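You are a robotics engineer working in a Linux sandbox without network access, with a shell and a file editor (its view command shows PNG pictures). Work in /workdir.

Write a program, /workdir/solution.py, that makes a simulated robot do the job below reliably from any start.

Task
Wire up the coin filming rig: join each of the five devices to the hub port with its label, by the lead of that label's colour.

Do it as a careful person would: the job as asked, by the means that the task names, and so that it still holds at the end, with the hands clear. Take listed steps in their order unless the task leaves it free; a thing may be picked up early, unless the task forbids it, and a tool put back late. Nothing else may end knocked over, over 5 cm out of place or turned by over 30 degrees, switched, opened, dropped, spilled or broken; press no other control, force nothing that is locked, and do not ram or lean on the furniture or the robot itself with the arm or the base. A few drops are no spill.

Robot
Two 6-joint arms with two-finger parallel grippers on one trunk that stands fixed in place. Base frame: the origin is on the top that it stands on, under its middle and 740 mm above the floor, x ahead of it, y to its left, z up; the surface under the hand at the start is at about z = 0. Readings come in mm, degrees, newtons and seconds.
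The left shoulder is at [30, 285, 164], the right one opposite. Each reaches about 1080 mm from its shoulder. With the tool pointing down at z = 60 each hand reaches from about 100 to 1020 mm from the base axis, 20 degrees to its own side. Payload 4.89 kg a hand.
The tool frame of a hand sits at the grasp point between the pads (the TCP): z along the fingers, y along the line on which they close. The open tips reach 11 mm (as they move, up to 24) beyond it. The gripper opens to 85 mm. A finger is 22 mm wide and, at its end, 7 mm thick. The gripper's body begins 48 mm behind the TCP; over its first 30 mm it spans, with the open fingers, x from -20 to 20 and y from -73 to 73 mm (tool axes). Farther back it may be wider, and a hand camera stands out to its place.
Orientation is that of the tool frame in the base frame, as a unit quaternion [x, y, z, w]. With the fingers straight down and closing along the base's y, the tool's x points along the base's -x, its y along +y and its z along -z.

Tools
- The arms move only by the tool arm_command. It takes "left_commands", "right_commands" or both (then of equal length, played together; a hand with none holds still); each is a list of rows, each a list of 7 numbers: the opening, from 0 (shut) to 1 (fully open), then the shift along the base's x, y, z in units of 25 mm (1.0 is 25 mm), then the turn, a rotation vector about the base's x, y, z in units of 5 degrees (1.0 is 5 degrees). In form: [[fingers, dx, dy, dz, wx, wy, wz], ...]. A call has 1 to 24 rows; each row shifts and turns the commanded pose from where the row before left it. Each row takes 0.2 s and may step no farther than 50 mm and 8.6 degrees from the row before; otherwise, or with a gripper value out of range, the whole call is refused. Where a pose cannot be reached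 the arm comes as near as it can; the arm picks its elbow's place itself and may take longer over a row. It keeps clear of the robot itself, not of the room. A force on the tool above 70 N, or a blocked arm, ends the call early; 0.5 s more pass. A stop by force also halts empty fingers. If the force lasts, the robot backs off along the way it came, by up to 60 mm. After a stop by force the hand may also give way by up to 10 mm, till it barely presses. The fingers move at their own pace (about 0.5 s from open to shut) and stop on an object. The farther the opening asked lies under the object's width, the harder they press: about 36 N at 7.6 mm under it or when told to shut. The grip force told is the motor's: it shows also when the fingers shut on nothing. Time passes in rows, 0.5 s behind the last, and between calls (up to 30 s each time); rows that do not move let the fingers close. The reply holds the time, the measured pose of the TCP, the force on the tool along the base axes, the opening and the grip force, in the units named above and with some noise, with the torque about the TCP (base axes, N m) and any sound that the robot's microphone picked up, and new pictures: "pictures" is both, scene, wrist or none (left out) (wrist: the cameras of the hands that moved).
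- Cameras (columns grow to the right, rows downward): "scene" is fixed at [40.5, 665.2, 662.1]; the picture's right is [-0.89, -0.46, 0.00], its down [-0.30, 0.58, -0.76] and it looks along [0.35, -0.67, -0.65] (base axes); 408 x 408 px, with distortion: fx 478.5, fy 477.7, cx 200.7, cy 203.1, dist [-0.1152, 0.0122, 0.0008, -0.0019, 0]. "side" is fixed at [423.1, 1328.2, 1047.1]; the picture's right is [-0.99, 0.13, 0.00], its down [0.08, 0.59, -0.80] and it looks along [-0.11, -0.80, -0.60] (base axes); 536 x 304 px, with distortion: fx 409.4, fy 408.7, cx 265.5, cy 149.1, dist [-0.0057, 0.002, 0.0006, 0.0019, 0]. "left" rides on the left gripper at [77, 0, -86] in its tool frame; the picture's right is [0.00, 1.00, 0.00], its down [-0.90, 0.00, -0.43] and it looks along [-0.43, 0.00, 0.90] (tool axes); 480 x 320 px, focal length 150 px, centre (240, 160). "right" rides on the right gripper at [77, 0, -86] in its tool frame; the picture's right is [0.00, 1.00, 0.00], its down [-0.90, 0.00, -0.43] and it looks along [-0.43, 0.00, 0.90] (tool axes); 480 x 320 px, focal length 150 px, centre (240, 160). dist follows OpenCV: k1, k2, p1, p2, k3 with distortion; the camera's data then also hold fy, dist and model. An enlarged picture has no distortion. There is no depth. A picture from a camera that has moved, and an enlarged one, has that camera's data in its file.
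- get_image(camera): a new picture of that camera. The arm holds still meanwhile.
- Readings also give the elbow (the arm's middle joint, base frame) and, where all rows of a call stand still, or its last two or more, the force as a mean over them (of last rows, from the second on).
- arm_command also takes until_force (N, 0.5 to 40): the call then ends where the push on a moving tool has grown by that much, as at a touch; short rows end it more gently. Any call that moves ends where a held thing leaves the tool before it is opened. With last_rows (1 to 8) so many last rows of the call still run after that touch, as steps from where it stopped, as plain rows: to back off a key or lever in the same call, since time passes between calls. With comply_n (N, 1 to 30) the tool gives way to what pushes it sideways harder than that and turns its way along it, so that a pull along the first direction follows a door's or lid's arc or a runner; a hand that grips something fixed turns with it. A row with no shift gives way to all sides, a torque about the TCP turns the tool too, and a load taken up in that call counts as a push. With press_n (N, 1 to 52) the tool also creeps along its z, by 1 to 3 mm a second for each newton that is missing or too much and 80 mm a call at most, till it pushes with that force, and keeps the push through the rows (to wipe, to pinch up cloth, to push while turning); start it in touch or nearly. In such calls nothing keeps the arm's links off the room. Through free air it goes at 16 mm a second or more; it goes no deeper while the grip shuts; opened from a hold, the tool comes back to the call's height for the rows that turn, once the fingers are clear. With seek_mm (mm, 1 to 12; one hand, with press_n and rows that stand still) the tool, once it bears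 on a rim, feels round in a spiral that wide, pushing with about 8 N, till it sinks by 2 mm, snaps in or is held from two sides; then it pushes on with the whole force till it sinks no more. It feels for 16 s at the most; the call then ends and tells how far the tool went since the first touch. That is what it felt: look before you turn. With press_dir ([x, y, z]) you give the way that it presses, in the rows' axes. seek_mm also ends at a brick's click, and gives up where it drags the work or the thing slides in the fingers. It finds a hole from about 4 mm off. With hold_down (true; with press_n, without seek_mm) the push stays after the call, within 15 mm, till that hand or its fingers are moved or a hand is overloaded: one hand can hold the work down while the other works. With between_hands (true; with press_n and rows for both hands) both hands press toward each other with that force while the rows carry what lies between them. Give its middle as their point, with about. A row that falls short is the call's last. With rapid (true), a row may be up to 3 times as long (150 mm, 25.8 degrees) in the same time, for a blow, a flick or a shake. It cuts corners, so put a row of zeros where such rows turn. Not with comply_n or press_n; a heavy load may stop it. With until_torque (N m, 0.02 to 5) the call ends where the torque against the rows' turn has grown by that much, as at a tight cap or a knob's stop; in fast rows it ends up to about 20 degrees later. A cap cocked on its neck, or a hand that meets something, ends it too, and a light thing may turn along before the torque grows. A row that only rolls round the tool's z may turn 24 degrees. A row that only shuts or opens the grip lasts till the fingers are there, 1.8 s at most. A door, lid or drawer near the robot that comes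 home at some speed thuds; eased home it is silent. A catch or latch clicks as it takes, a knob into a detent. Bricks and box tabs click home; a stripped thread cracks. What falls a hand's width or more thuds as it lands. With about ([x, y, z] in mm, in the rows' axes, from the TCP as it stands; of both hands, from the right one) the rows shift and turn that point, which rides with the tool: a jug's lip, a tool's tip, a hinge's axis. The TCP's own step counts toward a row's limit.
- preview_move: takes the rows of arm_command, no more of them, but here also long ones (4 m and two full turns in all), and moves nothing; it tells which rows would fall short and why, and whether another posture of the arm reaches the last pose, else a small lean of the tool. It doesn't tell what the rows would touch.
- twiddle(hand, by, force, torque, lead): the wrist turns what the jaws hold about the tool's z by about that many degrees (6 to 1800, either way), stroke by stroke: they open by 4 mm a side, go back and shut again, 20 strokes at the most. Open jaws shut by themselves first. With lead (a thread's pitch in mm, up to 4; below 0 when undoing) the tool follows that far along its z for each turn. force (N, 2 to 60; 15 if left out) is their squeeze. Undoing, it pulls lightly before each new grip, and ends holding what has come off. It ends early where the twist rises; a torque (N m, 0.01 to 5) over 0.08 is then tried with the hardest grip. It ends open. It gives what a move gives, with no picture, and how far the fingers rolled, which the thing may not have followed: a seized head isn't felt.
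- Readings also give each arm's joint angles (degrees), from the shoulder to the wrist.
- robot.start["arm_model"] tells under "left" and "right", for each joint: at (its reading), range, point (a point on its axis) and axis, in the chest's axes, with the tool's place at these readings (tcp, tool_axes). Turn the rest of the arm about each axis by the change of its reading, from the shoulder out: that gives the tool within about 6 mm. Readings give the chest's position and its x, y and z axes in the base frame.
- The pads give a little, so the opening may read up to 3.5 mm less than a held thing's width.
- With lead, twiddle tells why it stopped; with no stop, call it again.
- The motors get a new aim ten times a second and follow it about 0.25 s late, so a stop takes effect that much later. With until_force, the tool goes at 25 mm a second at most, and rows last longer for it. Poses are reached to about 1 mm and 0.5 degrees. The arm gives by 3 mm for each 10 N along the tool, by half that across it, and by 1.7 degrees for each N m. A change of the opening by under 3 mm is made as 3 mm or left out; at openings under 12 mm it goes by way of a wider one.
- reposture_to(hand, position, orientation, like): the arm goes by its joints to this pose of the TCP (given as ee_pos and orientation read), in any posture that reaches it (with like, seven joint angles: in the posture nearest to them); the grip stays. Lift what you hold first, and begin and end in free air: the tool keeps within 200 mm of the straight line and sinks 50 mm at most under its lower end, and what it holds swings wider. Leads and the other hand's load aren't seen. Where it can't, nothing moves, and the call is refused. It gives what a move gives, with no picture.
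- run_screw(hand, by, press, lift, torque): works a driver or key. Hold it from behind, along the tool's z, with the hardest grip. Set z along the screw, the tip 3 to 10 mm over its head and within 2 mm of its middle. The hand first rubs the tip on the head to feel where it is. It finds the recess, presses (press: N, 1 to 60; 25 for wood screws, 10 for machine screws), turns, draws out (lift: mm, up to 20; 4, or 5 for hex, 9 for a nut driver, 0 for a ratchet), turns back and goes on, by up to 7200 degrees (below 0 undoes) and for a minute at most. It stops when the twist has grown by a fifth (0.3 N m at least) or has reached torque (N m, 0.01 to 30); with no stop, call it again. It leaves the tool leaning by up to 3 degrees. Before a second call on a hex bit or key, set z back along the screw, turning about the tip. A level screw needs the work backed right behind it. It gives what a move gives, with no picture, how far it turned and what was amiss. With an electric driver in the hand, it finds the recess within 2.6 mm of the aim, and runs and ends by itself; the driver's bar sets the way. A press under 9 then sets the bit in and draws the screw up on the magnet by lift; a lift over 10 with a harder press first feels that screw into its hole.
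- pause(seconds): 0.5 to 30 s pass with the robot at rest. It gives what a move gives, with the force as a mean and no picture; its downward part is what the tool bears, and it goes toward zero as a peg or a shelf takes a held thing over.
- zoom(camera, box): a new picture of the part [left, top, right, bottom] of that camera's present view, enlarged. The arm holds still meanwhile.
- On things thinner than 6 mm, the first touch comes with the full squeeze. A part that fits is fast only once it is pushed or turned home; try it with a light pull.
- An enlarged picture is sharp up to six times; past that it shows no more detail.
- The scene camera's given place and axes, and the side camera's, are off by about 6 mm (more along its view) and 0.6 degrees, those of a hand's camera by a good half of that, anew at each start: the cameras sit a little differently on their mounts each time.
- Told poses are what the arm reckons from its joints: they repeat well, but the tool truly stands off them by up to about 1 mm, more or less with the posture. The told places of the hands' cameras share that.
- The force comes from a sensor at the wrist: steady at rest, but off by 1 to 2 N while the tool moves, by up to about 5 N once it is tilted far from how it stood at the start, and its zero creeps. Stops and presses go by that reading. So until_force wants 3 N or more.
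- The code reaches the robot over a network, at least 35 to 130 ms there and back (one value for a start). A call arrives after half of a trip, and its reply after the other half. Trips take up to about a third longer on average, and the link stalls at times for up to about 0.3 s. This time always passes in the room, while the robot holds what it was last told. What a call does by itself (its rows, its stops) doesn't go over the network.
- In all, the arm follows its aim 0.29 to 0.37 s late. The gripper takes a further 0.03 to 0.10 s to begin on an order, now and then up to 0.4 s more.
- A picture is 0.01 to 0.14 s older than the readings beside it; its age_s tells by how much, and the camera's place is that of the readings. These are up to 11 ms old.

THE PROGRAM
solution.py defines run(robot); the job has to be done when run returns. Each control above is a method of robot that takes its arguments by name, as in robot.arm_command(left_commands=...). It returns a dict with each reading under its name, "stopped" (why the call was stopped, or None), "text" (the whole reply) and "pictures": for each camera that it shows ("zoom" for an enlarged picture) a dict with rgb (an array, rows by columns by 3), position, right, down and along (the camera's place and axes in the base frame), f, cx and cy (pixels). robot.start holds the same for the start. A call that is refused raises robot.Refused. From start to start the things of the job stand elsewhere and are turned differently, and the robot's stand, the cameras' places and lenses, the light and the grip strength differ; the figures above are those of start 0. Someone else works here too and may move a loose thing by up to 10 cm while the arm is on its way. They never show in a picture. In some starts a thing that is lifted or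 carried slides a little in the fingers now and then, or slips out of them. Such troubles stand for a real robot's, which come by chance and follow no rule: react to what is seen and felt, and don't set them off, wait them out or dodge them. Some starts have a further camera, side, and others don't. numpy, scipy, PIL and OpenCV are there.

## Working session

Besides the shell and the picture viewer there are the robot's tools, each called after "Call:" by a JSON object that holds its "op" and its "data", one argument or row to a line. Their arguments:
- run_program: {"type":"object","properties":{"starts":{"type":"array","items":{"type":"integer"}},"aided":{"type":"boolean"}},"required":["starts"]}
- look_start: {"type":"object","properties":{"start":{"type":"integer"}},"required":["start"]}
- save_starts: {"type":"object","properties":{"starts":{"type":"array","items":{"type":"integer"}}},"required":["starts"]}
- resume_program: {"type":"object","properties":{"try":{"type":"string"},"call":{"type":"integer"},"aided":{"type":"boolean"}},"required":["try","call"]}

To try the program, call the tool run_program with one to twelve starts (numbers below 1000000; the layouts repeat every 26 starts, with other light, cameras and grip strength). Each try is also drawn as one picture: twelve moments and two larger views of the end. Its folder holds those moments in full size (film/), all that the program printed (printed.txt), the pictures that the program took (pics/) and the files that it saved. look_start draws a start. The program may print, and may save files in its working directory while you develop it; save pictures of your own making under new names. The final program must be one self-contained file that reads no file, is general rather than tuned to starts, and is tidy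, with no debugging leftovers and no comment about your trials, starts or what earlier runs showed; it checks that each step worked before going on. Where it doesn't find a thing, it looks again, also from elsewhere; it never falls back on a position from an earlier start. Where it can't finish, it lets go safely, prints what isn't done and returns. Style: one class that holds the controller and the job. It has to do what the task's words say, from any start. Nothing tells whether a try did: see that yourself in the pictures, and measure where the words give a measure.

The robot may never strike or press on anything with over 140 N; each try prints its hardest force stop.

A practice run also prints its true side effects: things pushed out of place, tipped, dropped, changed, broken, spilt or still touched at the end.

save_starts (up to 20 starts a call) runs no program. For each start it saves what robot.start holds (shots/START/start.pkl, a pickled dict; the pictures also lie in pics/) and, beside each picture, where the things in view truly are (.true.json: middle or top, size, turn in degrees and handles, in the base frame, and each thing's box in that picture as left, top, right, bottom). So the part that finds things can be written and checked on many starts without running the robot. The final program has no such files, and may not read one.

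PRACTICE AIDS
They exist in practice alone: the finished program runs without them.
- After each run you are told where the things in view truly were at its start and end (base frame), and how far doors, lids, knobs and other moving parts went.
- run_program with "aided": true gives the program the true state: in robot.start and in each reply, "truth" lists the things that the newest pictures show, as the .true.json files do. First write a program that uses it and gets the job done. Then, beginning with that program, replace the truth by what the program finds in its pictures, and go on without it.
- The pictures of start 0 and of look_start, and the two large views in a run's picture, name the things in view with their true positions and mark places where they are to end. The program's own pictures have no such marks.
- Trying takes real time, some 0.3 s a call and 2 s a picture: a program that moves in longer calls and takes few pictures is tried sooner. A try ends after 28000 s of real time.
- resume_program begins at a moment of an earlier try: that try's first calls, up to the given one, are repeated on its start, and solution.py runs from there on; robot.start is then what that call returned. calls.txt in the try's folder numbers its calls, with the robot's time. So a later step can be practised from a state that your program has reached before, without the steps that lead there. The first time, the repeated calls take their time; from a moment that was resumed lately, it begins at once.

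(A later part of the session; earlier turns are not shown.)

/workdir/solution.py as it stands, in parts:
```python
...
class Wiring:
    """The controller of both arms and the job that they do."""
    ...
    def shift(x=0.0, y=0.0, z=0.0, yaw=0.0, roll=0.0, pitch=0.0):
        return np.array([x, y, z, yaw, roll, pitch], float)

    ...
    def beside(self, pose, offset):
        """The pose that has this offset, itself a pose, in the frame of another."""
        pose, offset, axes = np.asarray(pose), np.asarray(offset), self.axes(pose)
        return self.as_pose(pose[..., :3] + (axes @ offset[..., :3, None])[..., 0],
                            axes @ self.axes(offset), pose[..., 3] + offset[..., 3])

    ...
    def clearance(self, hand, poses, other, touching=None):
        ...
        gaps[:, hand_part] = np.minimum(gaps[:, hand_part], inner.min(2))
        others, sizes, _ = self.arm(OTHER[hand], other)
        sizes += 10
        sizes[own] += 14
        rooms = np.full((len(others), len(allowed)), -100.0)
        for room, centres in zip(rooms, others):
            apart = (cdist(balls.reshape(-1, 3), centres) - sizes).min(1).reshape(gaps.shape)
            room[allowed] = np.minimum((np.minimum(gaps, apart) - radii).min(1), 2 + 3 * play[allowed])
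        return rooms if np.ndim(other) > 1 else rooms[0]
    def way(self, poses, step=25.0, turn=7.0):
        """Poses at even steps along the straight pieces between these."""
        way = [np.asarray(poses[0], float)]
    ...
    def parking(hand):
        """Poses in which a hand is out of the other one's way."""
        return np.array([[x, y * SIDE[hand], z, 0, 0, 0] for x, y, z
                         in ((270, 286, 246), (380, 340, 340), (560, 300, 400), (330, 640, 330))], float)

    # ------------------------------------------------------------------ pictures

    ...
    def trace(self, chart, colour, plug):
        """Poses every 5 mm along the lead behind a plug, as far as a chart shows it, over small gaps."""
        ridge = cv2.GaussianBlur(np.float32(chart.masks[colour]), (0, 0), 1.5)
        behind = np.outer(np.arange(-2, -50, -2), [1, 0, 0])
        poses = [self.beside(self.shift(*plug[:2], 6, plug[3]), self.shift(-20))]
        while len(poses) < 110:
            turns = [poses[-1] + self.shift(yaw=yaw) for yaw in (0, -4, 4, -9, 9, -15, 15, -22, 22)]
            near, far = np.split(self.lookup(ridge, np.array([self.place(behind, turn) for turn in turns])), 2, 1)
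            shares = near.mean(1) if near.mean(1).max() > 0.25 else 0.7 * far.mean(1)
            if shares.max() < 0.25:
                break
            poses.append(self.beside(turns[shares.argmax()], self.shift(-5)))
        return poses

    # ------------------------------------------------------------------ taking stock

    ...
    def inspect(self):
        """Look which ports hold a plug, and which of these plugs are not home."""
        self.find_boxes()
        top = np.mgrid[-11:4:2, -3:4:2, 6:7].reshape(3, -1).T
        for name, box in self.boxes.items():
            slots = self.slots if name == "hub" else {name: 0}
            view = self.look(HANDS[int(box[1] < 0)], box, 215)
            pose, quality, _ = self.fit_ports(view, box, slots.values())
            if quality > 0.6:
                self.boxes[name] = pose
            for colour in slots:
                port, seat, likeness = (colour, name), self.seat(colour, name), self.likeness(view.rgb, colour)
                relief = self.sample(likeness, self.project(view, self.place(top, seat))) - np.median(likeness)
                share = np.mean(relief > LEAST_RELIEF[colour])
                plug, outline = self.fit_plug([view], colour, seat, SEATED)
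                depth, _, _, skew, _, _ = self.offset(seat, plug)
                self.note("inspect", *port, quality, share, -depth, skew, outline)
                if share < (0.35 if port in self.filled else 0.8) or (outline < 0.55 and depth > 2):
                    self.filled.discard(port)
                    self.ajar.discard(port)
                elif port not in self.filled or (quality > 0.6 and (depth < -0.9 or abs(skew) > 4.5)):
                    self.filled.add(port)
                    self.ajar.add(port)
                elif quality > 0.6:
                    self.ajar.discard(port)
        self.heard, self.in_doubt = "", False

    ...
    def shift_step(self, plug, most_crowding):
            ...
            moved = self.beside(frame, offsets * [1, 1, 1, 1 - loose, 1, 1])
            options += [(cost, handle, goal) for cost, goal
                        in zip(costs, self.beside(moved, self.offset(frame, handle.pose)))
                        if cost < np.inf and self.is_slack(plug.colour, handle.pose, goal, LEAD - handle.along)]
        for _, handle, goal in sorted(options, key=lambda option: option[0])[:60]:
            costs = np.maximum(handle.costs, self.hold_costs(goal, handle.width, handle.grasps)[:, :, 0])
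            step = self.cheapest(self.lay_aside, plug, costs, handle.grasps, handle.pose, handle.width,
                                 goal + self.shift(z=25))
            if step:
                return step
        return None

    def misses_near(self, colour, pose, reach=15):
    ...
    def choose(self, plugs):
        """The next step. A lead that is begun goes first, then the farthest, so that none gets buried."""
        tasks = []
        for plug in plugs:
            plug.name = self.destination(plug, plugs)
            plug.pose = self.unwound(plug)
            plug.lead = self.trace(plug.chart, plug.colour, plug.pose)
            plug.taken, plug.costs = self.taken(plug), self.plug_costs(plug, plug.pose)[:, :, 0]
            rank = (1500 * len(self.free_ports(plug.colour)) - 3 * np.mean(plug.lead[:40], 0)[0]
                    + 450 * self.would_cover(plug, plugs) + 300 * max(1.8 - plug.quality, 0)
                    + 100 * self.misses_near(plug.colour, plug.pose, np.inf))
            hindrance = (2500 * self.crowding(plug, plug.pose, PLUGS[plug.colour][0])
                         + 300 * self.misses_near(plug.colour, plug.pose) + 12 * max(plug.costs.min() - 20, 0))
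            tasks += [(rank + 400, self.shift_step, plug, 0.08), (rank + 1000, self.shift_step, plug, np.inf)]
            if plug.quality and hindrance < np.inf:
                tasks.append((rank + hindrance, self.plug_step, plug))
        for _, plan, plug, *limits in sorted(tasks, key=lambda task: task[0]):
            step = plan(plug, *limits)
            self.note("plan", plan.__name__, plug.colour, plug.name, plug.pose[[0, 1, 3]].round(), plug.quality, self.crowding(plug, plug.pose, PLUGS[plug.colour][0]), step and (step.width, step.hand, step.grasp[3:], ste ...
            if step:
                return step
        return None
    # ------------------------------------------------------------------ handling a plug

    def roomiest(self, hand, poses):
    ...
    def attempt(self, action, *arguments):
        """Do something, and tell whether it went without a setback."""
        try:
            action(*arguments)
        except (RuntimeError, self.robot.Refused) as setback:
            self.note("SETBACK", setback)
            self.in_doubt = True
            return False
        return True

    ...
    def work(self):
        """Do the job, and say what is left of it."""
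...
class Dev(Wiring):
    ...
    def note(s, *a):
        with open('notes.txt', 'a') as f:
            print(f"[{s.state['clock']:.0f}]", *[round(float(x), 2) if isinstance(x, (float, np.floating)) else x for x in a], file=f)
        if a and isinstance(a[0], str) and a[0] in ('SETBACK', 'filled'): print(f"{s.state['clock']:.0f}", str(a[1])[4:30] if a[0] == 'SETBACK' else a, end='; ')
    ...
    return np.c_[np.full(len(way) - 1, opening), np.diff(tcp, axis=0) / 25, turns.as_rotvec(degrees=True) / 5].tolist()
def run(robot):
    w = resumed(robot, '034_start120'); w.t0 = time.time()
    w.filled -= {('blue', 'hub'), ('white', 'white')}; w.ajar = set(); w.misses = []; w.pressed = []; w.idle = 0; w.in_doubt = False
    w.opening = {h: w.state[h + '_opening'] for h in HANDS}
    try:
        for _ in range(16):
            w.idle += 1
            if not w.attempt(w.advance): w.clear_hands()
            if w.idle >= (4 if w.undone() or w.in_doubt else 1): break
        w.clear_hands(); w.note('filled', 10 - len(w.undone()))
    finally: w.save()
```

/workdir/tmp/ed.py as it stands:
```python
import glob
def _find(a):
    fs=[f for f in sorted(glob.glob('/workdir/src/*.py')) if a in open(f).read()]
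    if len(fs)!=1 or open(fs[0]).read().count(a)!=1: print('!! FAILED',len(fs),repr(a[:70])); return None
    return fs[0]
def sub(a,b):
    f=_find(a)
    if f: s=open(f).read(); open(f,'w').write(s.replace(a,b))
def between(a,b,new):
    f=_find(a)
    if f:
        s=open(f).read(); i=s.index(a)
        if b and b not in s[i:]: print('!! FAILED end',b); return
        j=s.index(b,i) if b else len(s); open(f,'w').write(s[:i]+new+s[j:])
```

```bash
cd /workdir; cat > tmp/p.py <<'E'
from ed import *
sub('''        except (RuntimeError, self.robot.Refused) as setback:
            self.note("SETBACK", setback)
''','''        except (RuntimeError, ValueError, self.robot.Refused) as setback:
            self.note("SETBACK", setback)
            print(f"Setback: {setback}.")
''')
sub('''        return rooms if np.ndim(other) > 1 else rooms[0]
''','''        return rooms if np.ndim(other) > 1 else rooms[0]

''')
sub('''                         in ((270, 286, 246), (380, 340, 340), (560, 300, 400), (330, 640, 330))], float)
''','''                         in ((270, 286, 246), (380, 340, 340), (560, 300, 400), (330, 640, 330))], float)

''')
sub('''            poses.append(self.beside(turns[shares.argmax()], self.shift(-5)))
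        return poses
''','''            poses.append(self.beside(turns[shares.argmax()], self.shift(-5)))
        return poses

''')
sub('''            if step:
                return step
        return None
''' if False else '''step.goal[[0, 1, 3]].round()))
            if step:
                return step
        return None
''','''step.goal[[0, 1, 3]].round()))
            if step:
                return step
        return None

''')
E
cd tmp && python3 p.py; cd ..
cat > tmp/final.py <<'E'
import glob,re
s=''.join(open(f).read() for f in sorted(glob.glob('/workdir/src/[a-y]_*.py')))
s=''.join(l for l in s.splitlines(True) if 'self.note(' not in l)
s=re.sub(r'\n{3,}(    )',r'\n\n\1',s).rstrip()+'\n\n\ndef run(robot):\n    Wiring(robot).work()\n'
open('/workdir/solution.py','w').write(s)
E
python3 tmp/final.py; python3 -m py_compile solution.py; python3 -m pyflakes solution.py; python3 -m pycodestyle --max-line-length=120 solution.py | head; awk 'length>112{print FILENAME": "FNR": "length}' solution.py | wc -l;  awk 'length>120{print FNR": "length}' solution.py; wc -l solution.py
python3 - <<'E'
import ast,re
src=open('/workdir/solution.py').read(); t=ast.parse(src)
names=[n.name for n in ast.walk(t) if isinstance(n,ast.FunctionDef)]
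for n in t.body:
    if isinstance(n,ast.Assign):
        names+=[x.id for tg in n.targets for x in ast.walk(tg) if isinstance(x,ast.Name)]
for n in names:
    if len(re.findall(r'\b'+n+r'\b',src))<2: print('unused',n)
for f in ast.walk(t):
    if isinstance(f,ast.FunctionDef):
        st={x.id for x in ast.walk(f) if isinstance(x,ast.Name) and isinstance(x.ctx,ast.Store)}|{a.arg for a in f.args.args}
        ld={x.id for x in ast.walk(f) if isinstance(x,ast.Name) and isinstance(x.ctx,ast.Load)}
        u=st-ld-{'_'}
        if u: print(f.name,u)
        if not ast.get_docstring(f): print('   nodoc',f.name)
E
grep -n -B3 '# -----' solution.py | grep -v '^--$' | cut -c1-80 | head -50; grep -niE 'start [0-9]|trial|debug|earlier run|truth|open\(' solution.py
```

```text
7
1389 solution.py
unused run
unused __init__
   nodoc run
   nodoc __init__
   nodoc shift
   nodoc axes
   nodoc as_pose
   nodoc measured
   nodoc project
   nodoc colour_at
   nodoc rim_misfit
   nodoc colour_name
   nodoc rim_pixels
   nodoc middle
   nodoc port
   nodoc go_home
   nodoc block
   nodoc is_clear
   nodoc changed
   nodoc share
   nodoc hub_from
   nodoc neighbours
   nodoc misfit
   nodoc laid
   nodoc misfit
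   nodoc misfit
99-            self.mount_place[hand] = axes @ np.subtract(picture["position"], 
100-            self.mount_axes[hand] = axes @ tool
101-
102:    # ------------------------------------------------------------------ pos
142-        axes = Rotation.from_quat(self.state[hand + "_orientation"]).as_matr
143-        return self.as_pose(self.state[hand + "_ee_pos"] + FINGERTIP * axes[
144-
145:    # ------------------------------------------------------------------ kee
271-                    return ways[0][1:] + [stop] + ways[1][::-1]
272-        return None
273-
274:    # ------------------------------------------------------------------ mov
350-        return np.array([[x, y * SIDE[hand], z, 0, 0, 0] for x, y, z
351-                         in ((270, 286, 246), (380, 340, 340), (560, 300, 40
352-
353:    # ------------------------------------------------------------------ pic
416-        offset = steps[peak] + 0.5 * np.clip(between, -1, 1)
417-        return pixels + offset[:, None] * normals, top
418-
419:    # ------------------------------------------------------------------ fin
508-            scores[:, np.linalg.norm(spots - spots[best], axis=1) < 22] = 0
509-        return ports
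510-
511:    # ------------------------------------------------------------------ fin
682-            poses.append(self.beside(turns[shares.argmax()], self.shift(-5))
683-        return poses
684-
685:    # ------------------------------------------------------------------ tak
858-                    self.ajar.discard(port)
859-        self.heard, self.in_doubt = "", False
860-
861:    # ------------------------------------------------------------------ cho
1067-                return step
1068-        return None
1069-
1070:    # ------------------------------------------------------------------ ha
1300-        if step.held is not None or self.pose[hand][2] < 25:
1301-            self.let_go(step)
1302-
1303:    # ------------------------------------------------------------------ th
python3.13: No module named pyflakes
python3.13: No module named pycodestyle
```

Call:
{"op": "run_program", "data": {
  "starts": [260,261,262,263,264,265,266,267,268,269,270,271]
}}

```text
start 260: the program ran to its end; ended at 943 s after 704 calls; force stops 0; side effects: none; picture: runs/037_start260/film.png
truly, at the start (base frame, mm): yellow lead middle [211.0, 103.0, 3.0]; yellow plug middle [140.0, 200.0, 6.0], turned 26.0 degrees; yellow plug middle [167.0, 228.0, 6.0], turned 22.0 degrees; red lead middle [286.0, 107.0, 4.0]; red plug middle [311.0, 240.0, 6.0], turned -19.0 degrees; red plug middle [350.0, 214.0, 6.0], turned -16.0 degrees; blue lead middle [169.0, 52.0, 3.0]; blue plug middle [244.0, -59.0, 6.0], turned -145.0 degrees; blue plug middle [258.0, -26.0, 6.0], turned -140.0 degrees; white lead middle [281.0, -117.0, 3.0]; white plug middle [336.0, -233.0, 6.0], turned -144.0 degrees; white plug middle [373.0, -206.0, 6.0], turned -144.0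 degrees; green lead middle [272.0, -369.0, 3.0]; green plug middle [222.0, -489.0, 6.0], turned 168.0 degrees; green plug middle [267.0, -499.0, 6.0], turned 168.0 degrees; video microscope middle [465.0, 120.0, 105.0], turned -90.0 degrees
truly, at the end (base frame, mm): yellow lead middle [323.0, 166.0, 24.0]; yellow plug middle [387.0, 320.0, 25.0], turned -71.0 degrees; yellow plug middle [403.0, 36.0, 26.0], turned -107.0 degrees; red lead middle [299.0, 108.0, 15.0]; red plug middle [405.0, 220.0, 26.0], turned -90.0 degrees; red plug middle [405.0, -2.0, 26.0], turned -90.0 degrees; blue lead middle [282.0, 43.0, 14.0]; blue plug middle [403.0, -40.0, 26.0], turned -90.0 degrees; blue plug middle [402.0, 120.0, 26.0], turned -90.0 degrees; white lead middle [283.0, -148.0, 10.0]; white plug middle [402.0, -229.0, 26.0], turned -90.0 degrees; white plug middle [402.0, -79.0, 26.0], turned -90.0 degrees; green lead middle [297.0, -230.0, 12.0]; green plug middle [396.0, -378.0, 25.0], turned -137.0 degrees; green plug middle [404.0, -117.0, 26.0], turned -89.0 degrees; ring light middle [448.0, 340.0, 126.0], turned -71.0 degrees
Setback: the green plug does not go into the video camera.
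Setback: the left arm has no clear way.
Setback: the left arm has no clear way.
Setback: the left arm has no clear way.
Setback: the left arm has no clear way.
Setback: the yellow plug does not go into the hub.
Setback: the blue plug has slid in the fingers.
Not done: the green lead is not home in the video camera.

start 261: the program ran to its end; ended at 1034 s after 631 calls; force stops 0; side effects: none; picture: runs/037_start261/film.png
truly, at the start (base frame, mm): yellow lead middle [313.0, 328.0, 10.0]; yellow plug middle [246.0, 415.0, 6.0], turned 28.0 degrees; yellow plug middle [287.0, 437.0, 6.0], turned 28.0 degrees; red lead middle [213.0, 174.0, 6.0]; red plug middle [175.0, 297.0, 6.0], turned 2.0 degrees; red plug middle [223.0, 305.0, 6.0], turned 7.0 degrees; blue lead middle [200.0, 174.0, 3.0]; blue plug middle [115.0, 79.0, 6.0], turned 150.0 degrees; blue plug middle [154.0, 55.0, 6.0], turned 151.0 degrees; white lead middle [266.0, 51.0, 4.0]; white plug middle [242.0, -71.0, 7.0], turned 177.0 degrees; white plug middle [282.0, -77.0, 6.0], turned 176.0 degrees; green lead middle [222.0, -89.0, 3.0]; green plug middle [138.0, -188.0, 6.0], turned 151.0 degrees; green plug middle [178.0, -212.0, 6.0], turned 150.0 degrees; preview monitor middle [398.0, -134.0, 91.0], turned -90.0 degrees
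truly, at the end (base frame, mm): yellow lead middle [263.0, 288.0, 23.0]; yellow plug middle [348.0, 432.0, 26.0], turned -80.0 degrees; yellow plug middle [347.0, 157.0, 26.0], turned -97.0 degrees; red lead middle [238.0, 210.0, 18.0]; red plug middle [354.0, 319.0, 26.0], turned -89.0 degrees; red plug middle [344.0, 119.0, 26.0], turned -97.0 degrees; blue lead middle [225.0, 169.0, 14.0]; blue plug middle [337.0, 82.0, 26.0], turned -98.0 degrees; blue plug middle [351.0, 222.0, 26.0], turned -92.0 degrees; white lead middle [291.0, 24.0, 20.0]; white plug middle [349.0, -134.0, 26.0], turned -92.0 degrees; white plug middle [333.0, 43.0, 26.0], turned -97.0 degrees; green lead middle [241.0, -138.0, 12.0]; green plug middle [354.0, -277.0, 26.0], turned -89.0 degrees; green plug middle [330.0, 5.0, 26.0], turned -97.0 degrees; video camera middle [415.0, -276.0, 110.0], turned -89.0 degrees
Setback: the left arm was stopped on its way (stopped in row 4 (left hand): the force on the tool changed by as much as was asked; the commanded pose now lies on the row's line, as far along as the tool got).
Setback: the left arm was stopped on its way (stopped in row 11 (left hand): the force on the tool changed by as much as was asked; the commanded pose now lies on the row's line, as far along as the tool got).

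start 262: the program ran to its end; ended at 1212 s after 916 calls; force stops 0; side effects: none; picture: runs/037_start262/film.png
truly, at the start (base frame, mm): yellow lead middle [163.0, 199.0, 3.0]; yellow plug middle [105.0, 312.0, 6.0], turned 17.0 degrees; yellow plug middle [149.0, 326.0, 6.0], turned 17.0 degrees; red lead middle [370.0, 79.0, 3.0]; red plug middle [317.0, 211.0, 6.0], turned 10.0 degrees; red plug middle [370.0, 195.0, 6.0], turned 24.0 degrees; blue lead middle [106.0, 107.0, 3.0]; blue plug middle [140.0, -16.0, 6.0], turned -154.0 degrees; blue plug middle [181.0, 4.0, 6.0], turned -154.0 degrees; white lead middle [361.0, -43.0, 4.0]; white plug middle [305.0, -163.0, 6.0], turned 168.0 degrees; white plug middle [359.0, -168.0, 6.0], turned 161.0 degrees; green lead middle [230.0, -275.0, 3.0]; green plug middle [176.0, -393.0, 6.0], turned 166.0 degrees; green plug middle [221.0, -405.0, 6.0], turned 166.0 degrees; preview monitor middle [458.0, -180.0, 91.0], turned -91.0 degrees
truly, at the end (base frame, mm): yellow lead middle [297.0, 218.0, 12.0]; yellow plug middle [402.0, 375.0, 26.0], turned -92.0 degrees; yellow plug middle [367.0, 55.0, 26.0], turned -82.0 degrees; red lead middle [338.0, 44.0, 15.0]; red plug middle [384.0, 231.0, 26.0], turned 128.0 degrees; red plug middle [378.0, 17.0, 26.0], turned -79.0 degrees; blue lead middle [288.0, 39.0, 14.0]; blue plug middle [384.0, -21.0, 26.0], turned -77.0 degrees; blue plug middle [401.0, 164.0, 26.0], turned -87.0 degrees; white lead middle [326.0, -111.0, 19.0]; white plug middle [392.0, -58.0, 26.0], turned 102.0 degrees; white plug middle [402.0, -181.0, 26.0], turned 90.0 degrees; green lead middle [289.0, -219.0, 14.0]; green plug middle [404.0, -320.0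, 26.0], turned -90.0 degrees; green plug middle [402.0, -95.0, 26.0], turned -78.0 degrees; microphone middle [433.0, 269.0, 96.0], turned -52.0 degrees
Setback: the right arm was stopped on its way (stopped in row 5 (right hand): the force on the tool changed by as much as was asked; the commanded pose now lies on the row's line, as far along as the tool got).
Setback: the left arm was stopped on its way (stopped in row 2 (left hand): the force on the tool changed by as much as was asked; the commanded pose now lies on the row's line, as far along as the tool got).
Setback: the white lead is not as it was seen.

start 263: the program ran to its end; ended at 648 s after 439 calls; force stops 0; side effects: none; picture: runs/037_start263/film.png
truly, at the start (base frame, mm): yellow lead middle [244.0, 229.0, 3.0]; yellow plug middle [220.0, 354.0, 6.0], turned 0.0 degrees; yellow plug middle [266.0, 355.0, 6.0], turned 0.0 degrees; red lead middle [304.0, 3.0, 3.0]; red plug middle [314.0, 137.0, 6.0], turned -15.0 degrees; red plug middle [355.0, 117.0, 6.0], turned -12.0 degrees; blue lead middle [144.0, -7.0, 3.0]; blue plug middle [176.0, -131.0, 6.0], turned -155.0 degrees; blue plug middle [217.0, -111.0, 6.0], turned -155.0 degrees; white lead middle [331.0, -62.0, 5.0]; white plug middle [308.0, -185.0, 6.0], turned -175.0 degrees; white plug middle [356.0, -190.0, 6.0], turned -179.0 degrees; green lead middle [214.0, -317.0, 3.0]; video camera middle [450.0, -380.0, 110.0], turned -96.0 degrees; preview monitor middle [465.0, -230.0, 91.0], turned -90.0 degrees; video microscope middle [465.0, 120.0, 105.0], turned -90.0 degrees
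truly, at the end (base frame, mm): yellow lead middle [305.0, 183.0, 12.0]; yellow plug middle [402.0, 331.0, 26.0], turned -88.0 degrees; yellow plug middle [403.0, 36.0, 26.0], turned -91.0 degrees; red lead middle [277.0, 101.0, 10.0]; red plug middle [377.0, 219.0, 26.0], turned -90.0 degrees; red plug middle [405.0, -2.0, 26.0], turned -90.0 degrees; blue lead middle [300.0, 3.0, 23.0]; blue plug middle [402.0, -40.0, 26.0], turned -90.0 degrees; blue plug middle [402.0, 120.0, 26.0], turned -90.0 degrees; white lead middle [324.0, -89.0, 16.0]; white plug middle [403.0, -230.0, 26.0], turned -90.0 degrees; white plug middle [402.0, -78.0, 26.0], turned -89.0 degrees; green lead middle [297.0, -250.0, 15.0]; green plug middle [404.0, -384.0, 26.0], turned -93.0 degrees; green plug middle [404.0, -116.0, 26.0], turned -90.0 degrees; microphone middle [438.0, 218.0, 96.0], turned -91.0 degrees
Setback: the left arm was stopped on its way (stopped in row 10 (left hand): the force on the tool changed by as much as was asked; the commanded pose now lies on the row's line, as far along as the tool got).

start 264: the program ran to its end; ended at 862 s after 602 calls; force stops 1, the hardest at 70 N; side effects: none; picture: runs/037_start264/film.png
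truly, at the start (base frame, mm): yellow lead middle [303.0, 199.0, 3.0]; yellow plug middle [283.0, 296.0, 6.0], turned 37.0 degrees; yellow plug middle [320.0, 324.0, 6.0], turned 37.0 degrees; red lead middle [281.0, 10.0, 3.0]; red plug middle [315.0, 135.0, 6.0], turned -25.0 degrees; red plug middle [356.0, 116.0, 6.0], turned -25.0 degrees; blue lead middle [179.0, 8.0, 3.0]; blue plug middle [204.0, -117.0, 6.0], turned -158.0 degrees; blue plug middle [246.0, -101.0, 6.0], turned -157.0 degrees; white lead middle [364.0, -114.0, 3.0]; white plug middle [295.0, -218.0, 6.0], turned 151.0 degrees; white plug middle [335.0, -240.0, 6.0], turned 151.0 degrees; green lead middle [248.0, -370.0, 3.0]; green plug middle [231.0, -499.0, 6.0], turned -177.0 degrees; green plug middle [277.0, -497.0, 6.0], turned -177.0 degrees; video microscope middle [465.0, 120.0, 105.0], turned -90.0 degrees
truly, at the end (base frame, mm): yellow lead middle [304.0, 189.0, 11.0]; yellow plug middle [400.0, 330.0, 25.0], turned -86.0 degrees; yellow plug middle [403.0, 36.0, 26.0], turned -91.0 degrees; red lead middle [291.0, 111.0, 10.0]; red plug middle [405.0, 220.0, 26.0], turned -90.0 degrees; red plug middle [405.0, -2.0, 26.0], turned -90.0 degrees; blue lead middle [282.0, 40.0, 12.0]; blue plug middle [402.0, -40.0, 26.0], turned -90.0 degrees; blue plug middle [402.0, 120.0, 26.0], turned -90.0 degrees; white lead middle [287.0, -156.0, 13.0]; white plug middle [402.0, -228.0, 26.0], turned -91.0 degrees; white plug middle [402.0, -78.0, 26.0], turned -90.0 degrees; green lead middle [286.0, -220.0, 13.0]; green plug middle [399.0, -339.0, 26.0], turned -102.0 degrees; green plug middle [405.0, -116.0, 26.0], turned -90.0 degrees; video camera middle [460.0, -349.0,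 110.0], turned -99.0 degrees
Setback: the left arm was stopped on its way (stopped in row 3 (left hand): the force on the tool changed by as much as was asked; the commanded pose now lies on the row's line, as far along as the tool got).
Setback: something lies beside the blue lead.
Setback: the green plug does not go into the video camera.
Setback: the green plug does not go into the video camera.

start 265: the program ran to its end; ended at 626 s after 402 calls; force stops 0; side effects: none; picture: runs/037_start265/film.png
truly, at the start (base frame, mm): yellow lead middle [230.0, 288.0, 3.0]; yellow plug middle [172.0, 396.0, 6.0], turned 28.0 degrees; yellow plug middle [213.0, 417.0, 6.0], turned 28.0 degrees; red lead middle [338.0, 112.0, 4.0]; red plug middle [279.0, 223.0, 6.0], turned 11.0 degrees; red plug middle [317.0, 243.0, 6.0], turned 21.0 degrees; blue lead middle [293.0, 140.0, 4.0]; blue plug middle [190.0, 55.0, 6.0], turned 141.0 degrees; blue plug middle [234.0, 32.0, 8.0], turned 135.0 degrees; white lead middle [273.0, -27.0, 3.0]; white plug middle [276.0, -158.0, 6.0], turned -150.0 degrees; white plug middle [316.0, -135.0, 6.0], turned -150.0 degrees; green lead middle [224.0, -253.0, 3.0]; green plug middle [191.0, -378.0, 6.0], turned 176.0 degrees; green plug middle [237.0, -382.0, 6.0], turned 176.0 degrees; preview monitor middle [465.0, -180.0, 91.0], turned -90.0 degrees
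truly, at the end (base frame, mm): yellow lead middle [286.0, 224.0, 13.0]; yellow plug middle [363.0, 374.0, 26.0], turned -89.0 degrees; yellow plug middle [402.0, 85.0, 26.0], turned -88.0 degrees; red lead middle [304.0, 156.0, 13.0]; red plug middle [405.0, 270.0, 26.0], turned -90.0 degrees; red plug middle [405.0, 48.0, 26.0], turned -90.0 degrees; blue lead middle [284.0, 93.0, 11.0]; blue plug middle [402.0, 10.0, 26.0], turned -90.0 degrees; blue plug middle [402.0, 170.0, 26.0], turned -90.0 degrees; white lead middle [285.0, -85.0, 11.0]; white plug middle [402.0, -180.0, 26.0], turned -90.0 degrees; white plug middle [402.0, -28.0, 26.0], turned -90.0 degrees; green lead middle [290.0, -180.0, 12.0]; green plug middle [396.0, -316.0, 25.0], turned -107.0 degrees; green plug middle [404.0, -66.0, 26.0], turned -90.0 degrees; video camera middle [456.0, -334.0, 110.0], turned -106.0 degrees

start 266: the program ran to its end; ended at 620 s after 415 calls; force stops 0; side effects: none; picture: runs/037_start266/film.png
truly, at the start (base frame, mm): yellow lead middle [239.0, 199.0, 3.0]; yellow plug middle [144.0, 285.0, 6.0], turned 37.0 degrees; yellow plug middle [181.0, 313.0, 6.0], turned 37.0 degrees; red lead middle [271.0, -19.0, 4.0]; red plug middle [297.0, 109.0, 6.0], turned -25.0 degrees; red plug middle [343.0, 89.0, 6.0], turned -17.0 degrees; blue lead middle [232.0, -2.0, 3.0]; blue plug middle [157.0, -107.0, 6.0], turned 155.0 degrees; blue plug middle [201.0, -124.0, 6.0], turned 153.0 degrees; white lead middle [309.0, -54.0, 3.0]; white plug middle [307.0, -179.0, 6.0], turned -170.0 degrees; white plug middle [352.0, -176.0, 6.0], turned -169.0 degrees; green lead middle [256.0, -202.0, 3.0]; green plug middle [259.0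, -332.0, 6.0], turned -169.0 degrees; green plug middle [304.0, -323.0, 6.0], turned -169.0 degrees; video microscope middle [465.0, 120.0, 105.0], turned -90.0 degrees
truly, at the end (base frame, mm): yellow lead middle [314.0, 178.0, 18.0]; yellow plug middle [399.0, 322.0, 25.0], turned -83.0 degrees; yellow plug middle [403.0, 36.0, 26.0], turned -91.0 degrees; red lead middle [289.0, 101.0, 12.0]; red plug middle [405.0, 220.0, 26.0], turned -89.0 degrees; red plug middle [405.0, -2.0, 26.0], turned -90.0 degrees; blue lead middle [288.0, 26.0, 13.0]; blue plug middle [402.0, -40.0, 26.0], turned -90.0 degrees; blue plug middle [402.0, 120.0, 26.0], turned -90.0 degrees; white lead middle [284.0, -143.0, 9.0]; white plug middle [402.0, -230.0, 26.0], turned -90.0 degrees; white plug middle [402.0, -78.0, 26.0], turned -90.0 degrees; green lead middle [296.0, -241.0, 12.0]; green plug middle [404.0, -367.0, 26.0], turned -89.0 degrees; green plug middle [404.0, -116.0, 26.0], turned -90.0 degrees; video camera middle [465.0, -366.0, 110.0], turned -89.0 degrees
Setback: the green plug does not go into the video camera.

start 267: the program ran to its end; ended at 704 s after 429 calls; force stops 0; side effects: none; picture: runs/037_start267/film.png
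truly, at the start (base frame, mm): yellow lead middle [232.0, 229.0, 3.0]; yellow plug middle [181.0, 346.0, 6.0], turned 13.0 degrees; yellow plug middle [226.0, 357.0, 6.0], turned 13.0 degrees; red lead middle [365.0, 57.0, 3.0]; red plug middle [322.0, 172.0, 6.0], turned 23.0 degrees; red plug middle [364.0, 190.0, 6.0], turned 23.0 degrees; blue lead middle [251.0, 4.0, 3.0]; blue plug middle [226.0, -121.0, 6.0], turned 179.0 degrees; blue plug middle [272.0, -122.0, 6.0], turned 179.0 degrees; white lead middle [353.0, -242.0, 3.0]; white plug middle [327.0, -367.0, 6.0], turned 179.0 degrees; white plug middle [373.0, -368.0, 6.0], turned 179.0 degrees; green lead middle [255.0, -375.0, 3.0]; green plug middle [259.0, -505.0, 6.0], turned -168.0 degrees; green plug middle [304.0, -495.0, 6.0], turned -168.0 degrees; video microscope middle [465.0, 120.0, 105.0], turned -90.0 degrees
truly, at the end (base frame, mm): yellow lead middle [299.0, 178.0, 12.0]; yellow plug middle [399.0, 322.0, 26.0], turned -85.0 degrees; yellow plug middle [403.0, 41.0, 26.0], turned -90.0 degrees; red lead middle [354.0, 108.0, 13.0]; red plug middle [405.0, 220.0, 26.0], turned -89.0 degrees; red plug middle [405.0, 3.0, 26.0], turned -91.0 degrees; blue lead middle [283.0, 34.0, 10.0]; blue plug middle [402.0, -35.0, 26.0], turned -90.0 degrees; blue plug middle [402.0, 120.0, 26.0], turned -90.0 degrees; white lead middle [331.0, -126.0, 13.0]; white plug middle [402.0, -230.0, 26.0], turned -90.0 degrees; white plug middle [402.0, -74.0, 26.0], turned -87.0 degrees; green lead middle [295.0, -240.0, 13.0]; green plug middle [404.0, -373.0, 26.0], turned -91.0 degrees; green plug middle [404.0, -111.0, 26.0], turned -90.0 degrees; ring light middle [462.0, 327.0, 126.0], turned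 -86.0 degrees

start 268: the program ran to its end; ended at 968 s after 686 calls; force stops 0; side effects: none; picture: runs/037_start268/film.png
truly, at the start (base frame, mm): yellow lead middle [320.0, 205.0, 6.0]; yellow plug middle [235.0, 297.0, 6.0], turned 34.0 degrees; yellow plug middle [273.0, 323.0, 6.0], turned 34.0 degrees; red lead middle [252.0, 63.0, 4.0]; red plug middle [286.0, 188.0, 6.0], turned -25.0 degrees; red plug middle [328.0, 169.0, 6.0], turned -25.0 degrees; blue lead middle [221.0, -92.0, 3.0]; blue plug middle [218.0, -219.0, 6.0], turned -171.0 degrees; blue plug middle [263.0, -212.0, 6.0], turned -171.0 degrees; white lead middle [365.0, -197.0, 3.0]; white plug middle [315.0, -312.0, 6.0], turned 163.0 degrees; white plug middle [359.0, -326.0, 6.0], turned 163.0 degrees; green lead middle [175.0, -271.0, 3.0]; green plug middle [224.0, -391.0, 6.0], turned -147.0 degrees; green plug middle [263.0, -366.0, 6.0], turned -147.0 degrees; video microscope middle [465.0, 70.0, 105.0], turned -90.0 degrees
truly, at the end (base frame, mm): yellow lead middle [294.0, 133.0, 13.0]; yellow plug middle [398.0, 270.0, 26.0], turned -84.0 degrees; yellow plug middle [402.0, -1.0, 26.0], turned -91.0 degrees; red lead middle [288.0, 65.0, 12.0]; red plug middle [405.0, 170.0, 26.0], turned -89.0 degrees; red plug middle [405.0, -39.0, 26.0], turned -90.0 degrees; blue lead middle [281.0, -3.0, 12.0]; blue plug middle [402.0, -77.0, 26.0], turned -90.0 degrees; blue plug middle [402.0, 73.0, 26.0], turned -91.0 degrees; white lead middle [322.0, -179.0, 14.0]; white plug middle [401.0, -283.0, 26.0], turned -90.0 degrees; white plug middle [402.0, -116.0, 26.0], turned -87.0 degrees; green lead middle [299.0, -285.0, 12.0]; green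 plug middle [403.0, -422.0, 26.0], turned -89.0 degrees; green plug middle [405.0, -154.0, 26.0], turned -90.0 degrees; ring light middle [461.0, 276.0, 126.0], turned -85.0 degrees
Setback: the white plug does not go into the hub.
Setback: something lies beside the yellow lead.
Setback: the right arm was stopped on its way (stopped in row 1 (right hand): the force on the tool changed by as much as was asked; the commanded pose now lies on the row's line, as far along as the tool got).
Setback: something lies beside the green lead.
Setback: the green plug has slid in the fingers.

start 269: the program ran to its end; ended at 885 s after 575 calls; force stops 0; side effects: none; picture: runs/037_start269/film.png
truly, at the start (base frame, mm): yellow lead middle [314.0, 314.0, 3.0]; yellow plug middle [236.0, 416.0, 6.0], turned 27.0 degrees; yellow plug middle [277.0, 437.0, 6.0], turned 27.0 degrees; red lead middle [355.0, 228.0, 4.0]; red plug middle [337.0, 357.0, 6.0], turned -2.0 degrees; red plug middle [383.0, 355.0, 6.0], turned -2.0 degrees; blue lead middle [269.0, 68.0, 3.0]; blue plug middle [218.0, -49.0, 6.0], turned 167.0 degrees; blue plug middle [263.0, -60.0, 6.0], turned 167.0 degrees; white lead middle [303.0, -79.0, 3.0]; white plug middle [276.0, -206.0, 6.0], turned -176.0 degrees; white plug middle [322.0, -203.0, 6.0], turned -176.0 degrees; green lead middle [173.0, -157.0, 3.0]; green plug middle [93.0, -260.0, 6.0], turned 152.0 degrees; green plug middle [134.0, -281.0, 6.0], turned 152.0 degrees; preview monitor middle [465.0, -130.0, 91.0], turned -90.0 degrees
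truly, at the end (base frame, mm): yellow lead middle [355.0, 293.0, 20.0]; yellow plug middle [403.0, 420.0, 26.0], turned -89.0 degrees; yellow plug middle [402.0, 138.0, 26.0], turned -96.0 degrees; red lead middle [291.0, 195.0, 14.0]; red plug middle [405.0, 319.0, 26.0], turned -88.0 degrees; red plug middle [405.0, 98.0, 26.0], turned -90.0 degrees; blue lead middle [308.0, 111.0, 18.0]; blue plug middle [402.0, 60.0, 26.0], turned -89.0 degrees; blue plug middle [402.0, 219.0, 26.0], turned -87.0 degrees; white lead middle [335.0, 14.0, 18.0]; white plug middle [402.0, -130.0, 26.0], turned -91.0 degrees; white plug middle [402.0, 22.0, 26.0], turned -90.0 degrees; green lead middle [295.0, -147.0, 13.0]; green plug middle [404.0, -277.0, 26.0], turned -89.0 degrees; green plug middle [404.0, -16.0, 26.0], turned -90.0 degrees; video camera middle [466.0, -276.0, 110.0], turned -89.0 degrees
Setback: the left arm was stopped on its way (stopped in row 12 (left hand): the force on the tool changed by as much as was asked; the commanded pose now lies on the row's line, as far along as the tool got).
Setback: the red port of the microphone is not where it was.
Setback: the red plug does not go into the hub.

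start 270: the program ran to its end; ended at 664 s after 351 calls; force stops 0; side effects: none; picture: runs/037_start270/film.png
truly, at the start (base frame, mm): yellow lead middle [286.0, 322.0, 3.0]; yellow plug middle [299.0, 406.0, 6.0], turned 31.0 degrees; yellow plug middle [339.0, 430.0, 6.0], turned 31.0 degrees; red lead middle [368.0, 203.0, 4.0]; red plug middle [292.0, 293.0, 6.0], turned 29.0 degrees; red plug middle [332.0, 315.0, 6.0], turned 29.0 degrees; blue lead middle [269.0, 98.0, 3.0]; blue plug middle [188.0, 0.0, 6.0], turned 151.0 degrees; blue plug middle [228.0, -23.0, 6.0], turned 151.0 degrees; white lead middle [358.0, -113.0, 3.0]; white plug middle [331.0, -238.0, 6.0], turned 178.0 degrees; white plug middle [377.0, -240.0, 6.0], turned 178.0 degrees; green lead middle [85.0, -198.0, 3.0]; green plug middle [136.0, -318.0, 6.0], turned -146.0 degrees; green plug middle [174.0, -292.0, 6.0], turned -146.0 degrees; ring light middle [450.0, 429.0, 126.0], turned -89.0 degrees
truly, at the end (base frame, mm): yellow lead middle [310.0, 290.0, 11.0]; yellow plug middle [402.0, 429.0, 26.0], turned -88.0 degrees; yellow plug middle [403.0, 136.0, 26.0], turned -90.0 degrees; red lead middle [371.0, 180.0, 22.0]; red plug middle [404.0, 319.0, 26.0], turned -89.0 degrees; red plug middle [405.0, 98.0, 26.0], turned -90.0 degrees; blue lead middle [282.0, 141.0, 11.0]; blue plug middle [402.0, 60.0, 26.0], turned -90.0 degrees; blue plug middle [402.0, 219.0, 26.0], turned -90.0 degrees; white lead middle [301.0, -55.0, 16.0]; white plug middle [402.0, -130.0, 26.0], turned -91.0 degrees; white plug middle [402.0, 22.0, 26.0], turned -89.0 degrees; green lead middle [85.0, -198.0, 3.0]; green plug middle [136.0, -318.0, 6.0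], turned -146.0 degrees; green plug middle [174.0, -292.0, 6.0], turned -146.0 degrees; video camera middle [465.0, -270.0, 110.0], turned -90.0 degrees
Not done: the green lead is not home in the video camera.
Not done: the green lead is not home in the hub.

start 271: the program ran to its end; ended at 831 s after 574 calls; force stops 0; side effects: none; picture: runs/037_start271/film.png
truly, at the start (base frame, mm): yellow lead middle [151.0, 248.0, 3.0]; yellow plug middle [206.0, 363.0, 6.0], turned -36.0 degrees; yellow plug middle [244.0, 336.0, 6.0], turned -36.0 degrees; red lead middle [321.0, 22.0, 3.0]; red plug middle [334.0, 153.0, 6.0], turned -21.0 degrees; red plug middle [378.0, 136.0, 6.0], turned -10.0 degrees; blue lead middle [178.0, -40.0, 3.0]; blue plug middle [184.0, -168.0, 6.0], turned -167.0 degrees; blue plug middle [229.0, -157.0, 6.0], turned -167.0 degrees; white lead middle [314.0, -92.0, 3.0]; white plug middle [292.0, -227.0, 6.0], turned -178.0 degrees; white plug middle [338.0, -205.0, 6.0], turned 171.0 degrees; green lead middle [207.0, -228.0, 25.0]; green plug middle [208.0, -337.0, 6.0], turned -155.0 degrees; green plug middle [250.0, -318.0, 6.0], turned -155.0 degrees; video camera middle [465.0, -370.0, 110.0], turned -90.0 degrees
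truly, at the end (base frame, mm): yellow lead middle [303.0, 176.0, 23.0]; yellow plug middle [398.0, 335.0, 26.0], turned -79.0 degrees; yellow plug middle [403.0, 36.0, 26.0], turned -89.0 degrees; red lead middle [331.0, 85.0, 16.0]; red plug middle [405.0, 219.0, 26.0], turned -88.0 degrees; red plug middle [405.0, -2.0, 26.0], turned -91.0 degrees; blue lead middle [297.0, 44.0, 24.0]; blue plug middle [402.0, -40.0, 26.0], turned -90.0 degrees; blue plug middle [402.0, 120.0, 26.0], turned -90.0 degrees; white lead middle [328.0, -86.0, 14.0]; white plug middle [402.0, -230.0, 26.0], turned -91.0 degrees; white plug middle [402.0, -78.0, 26.0], turned -90.0 degrees; green lead middle [318.0, -248.0, 25.0]; green plug middle [404.0, -370.0, 26.0], turned -90.0 degrees; green plug middle [404.0, -116.0, 26.0], turned -90.0 degrees; ring light middle [461.0, 345.0, 126.0], turned -82.0 degrees
Setback: the left arm was stopped on its way (stopped in row 5 (left hand): the force on the tool changed by as much as was asked; the commanded pose now lies on the row's line, as far along as the tool got).
Setback: the blue lead lies out of reach.
```

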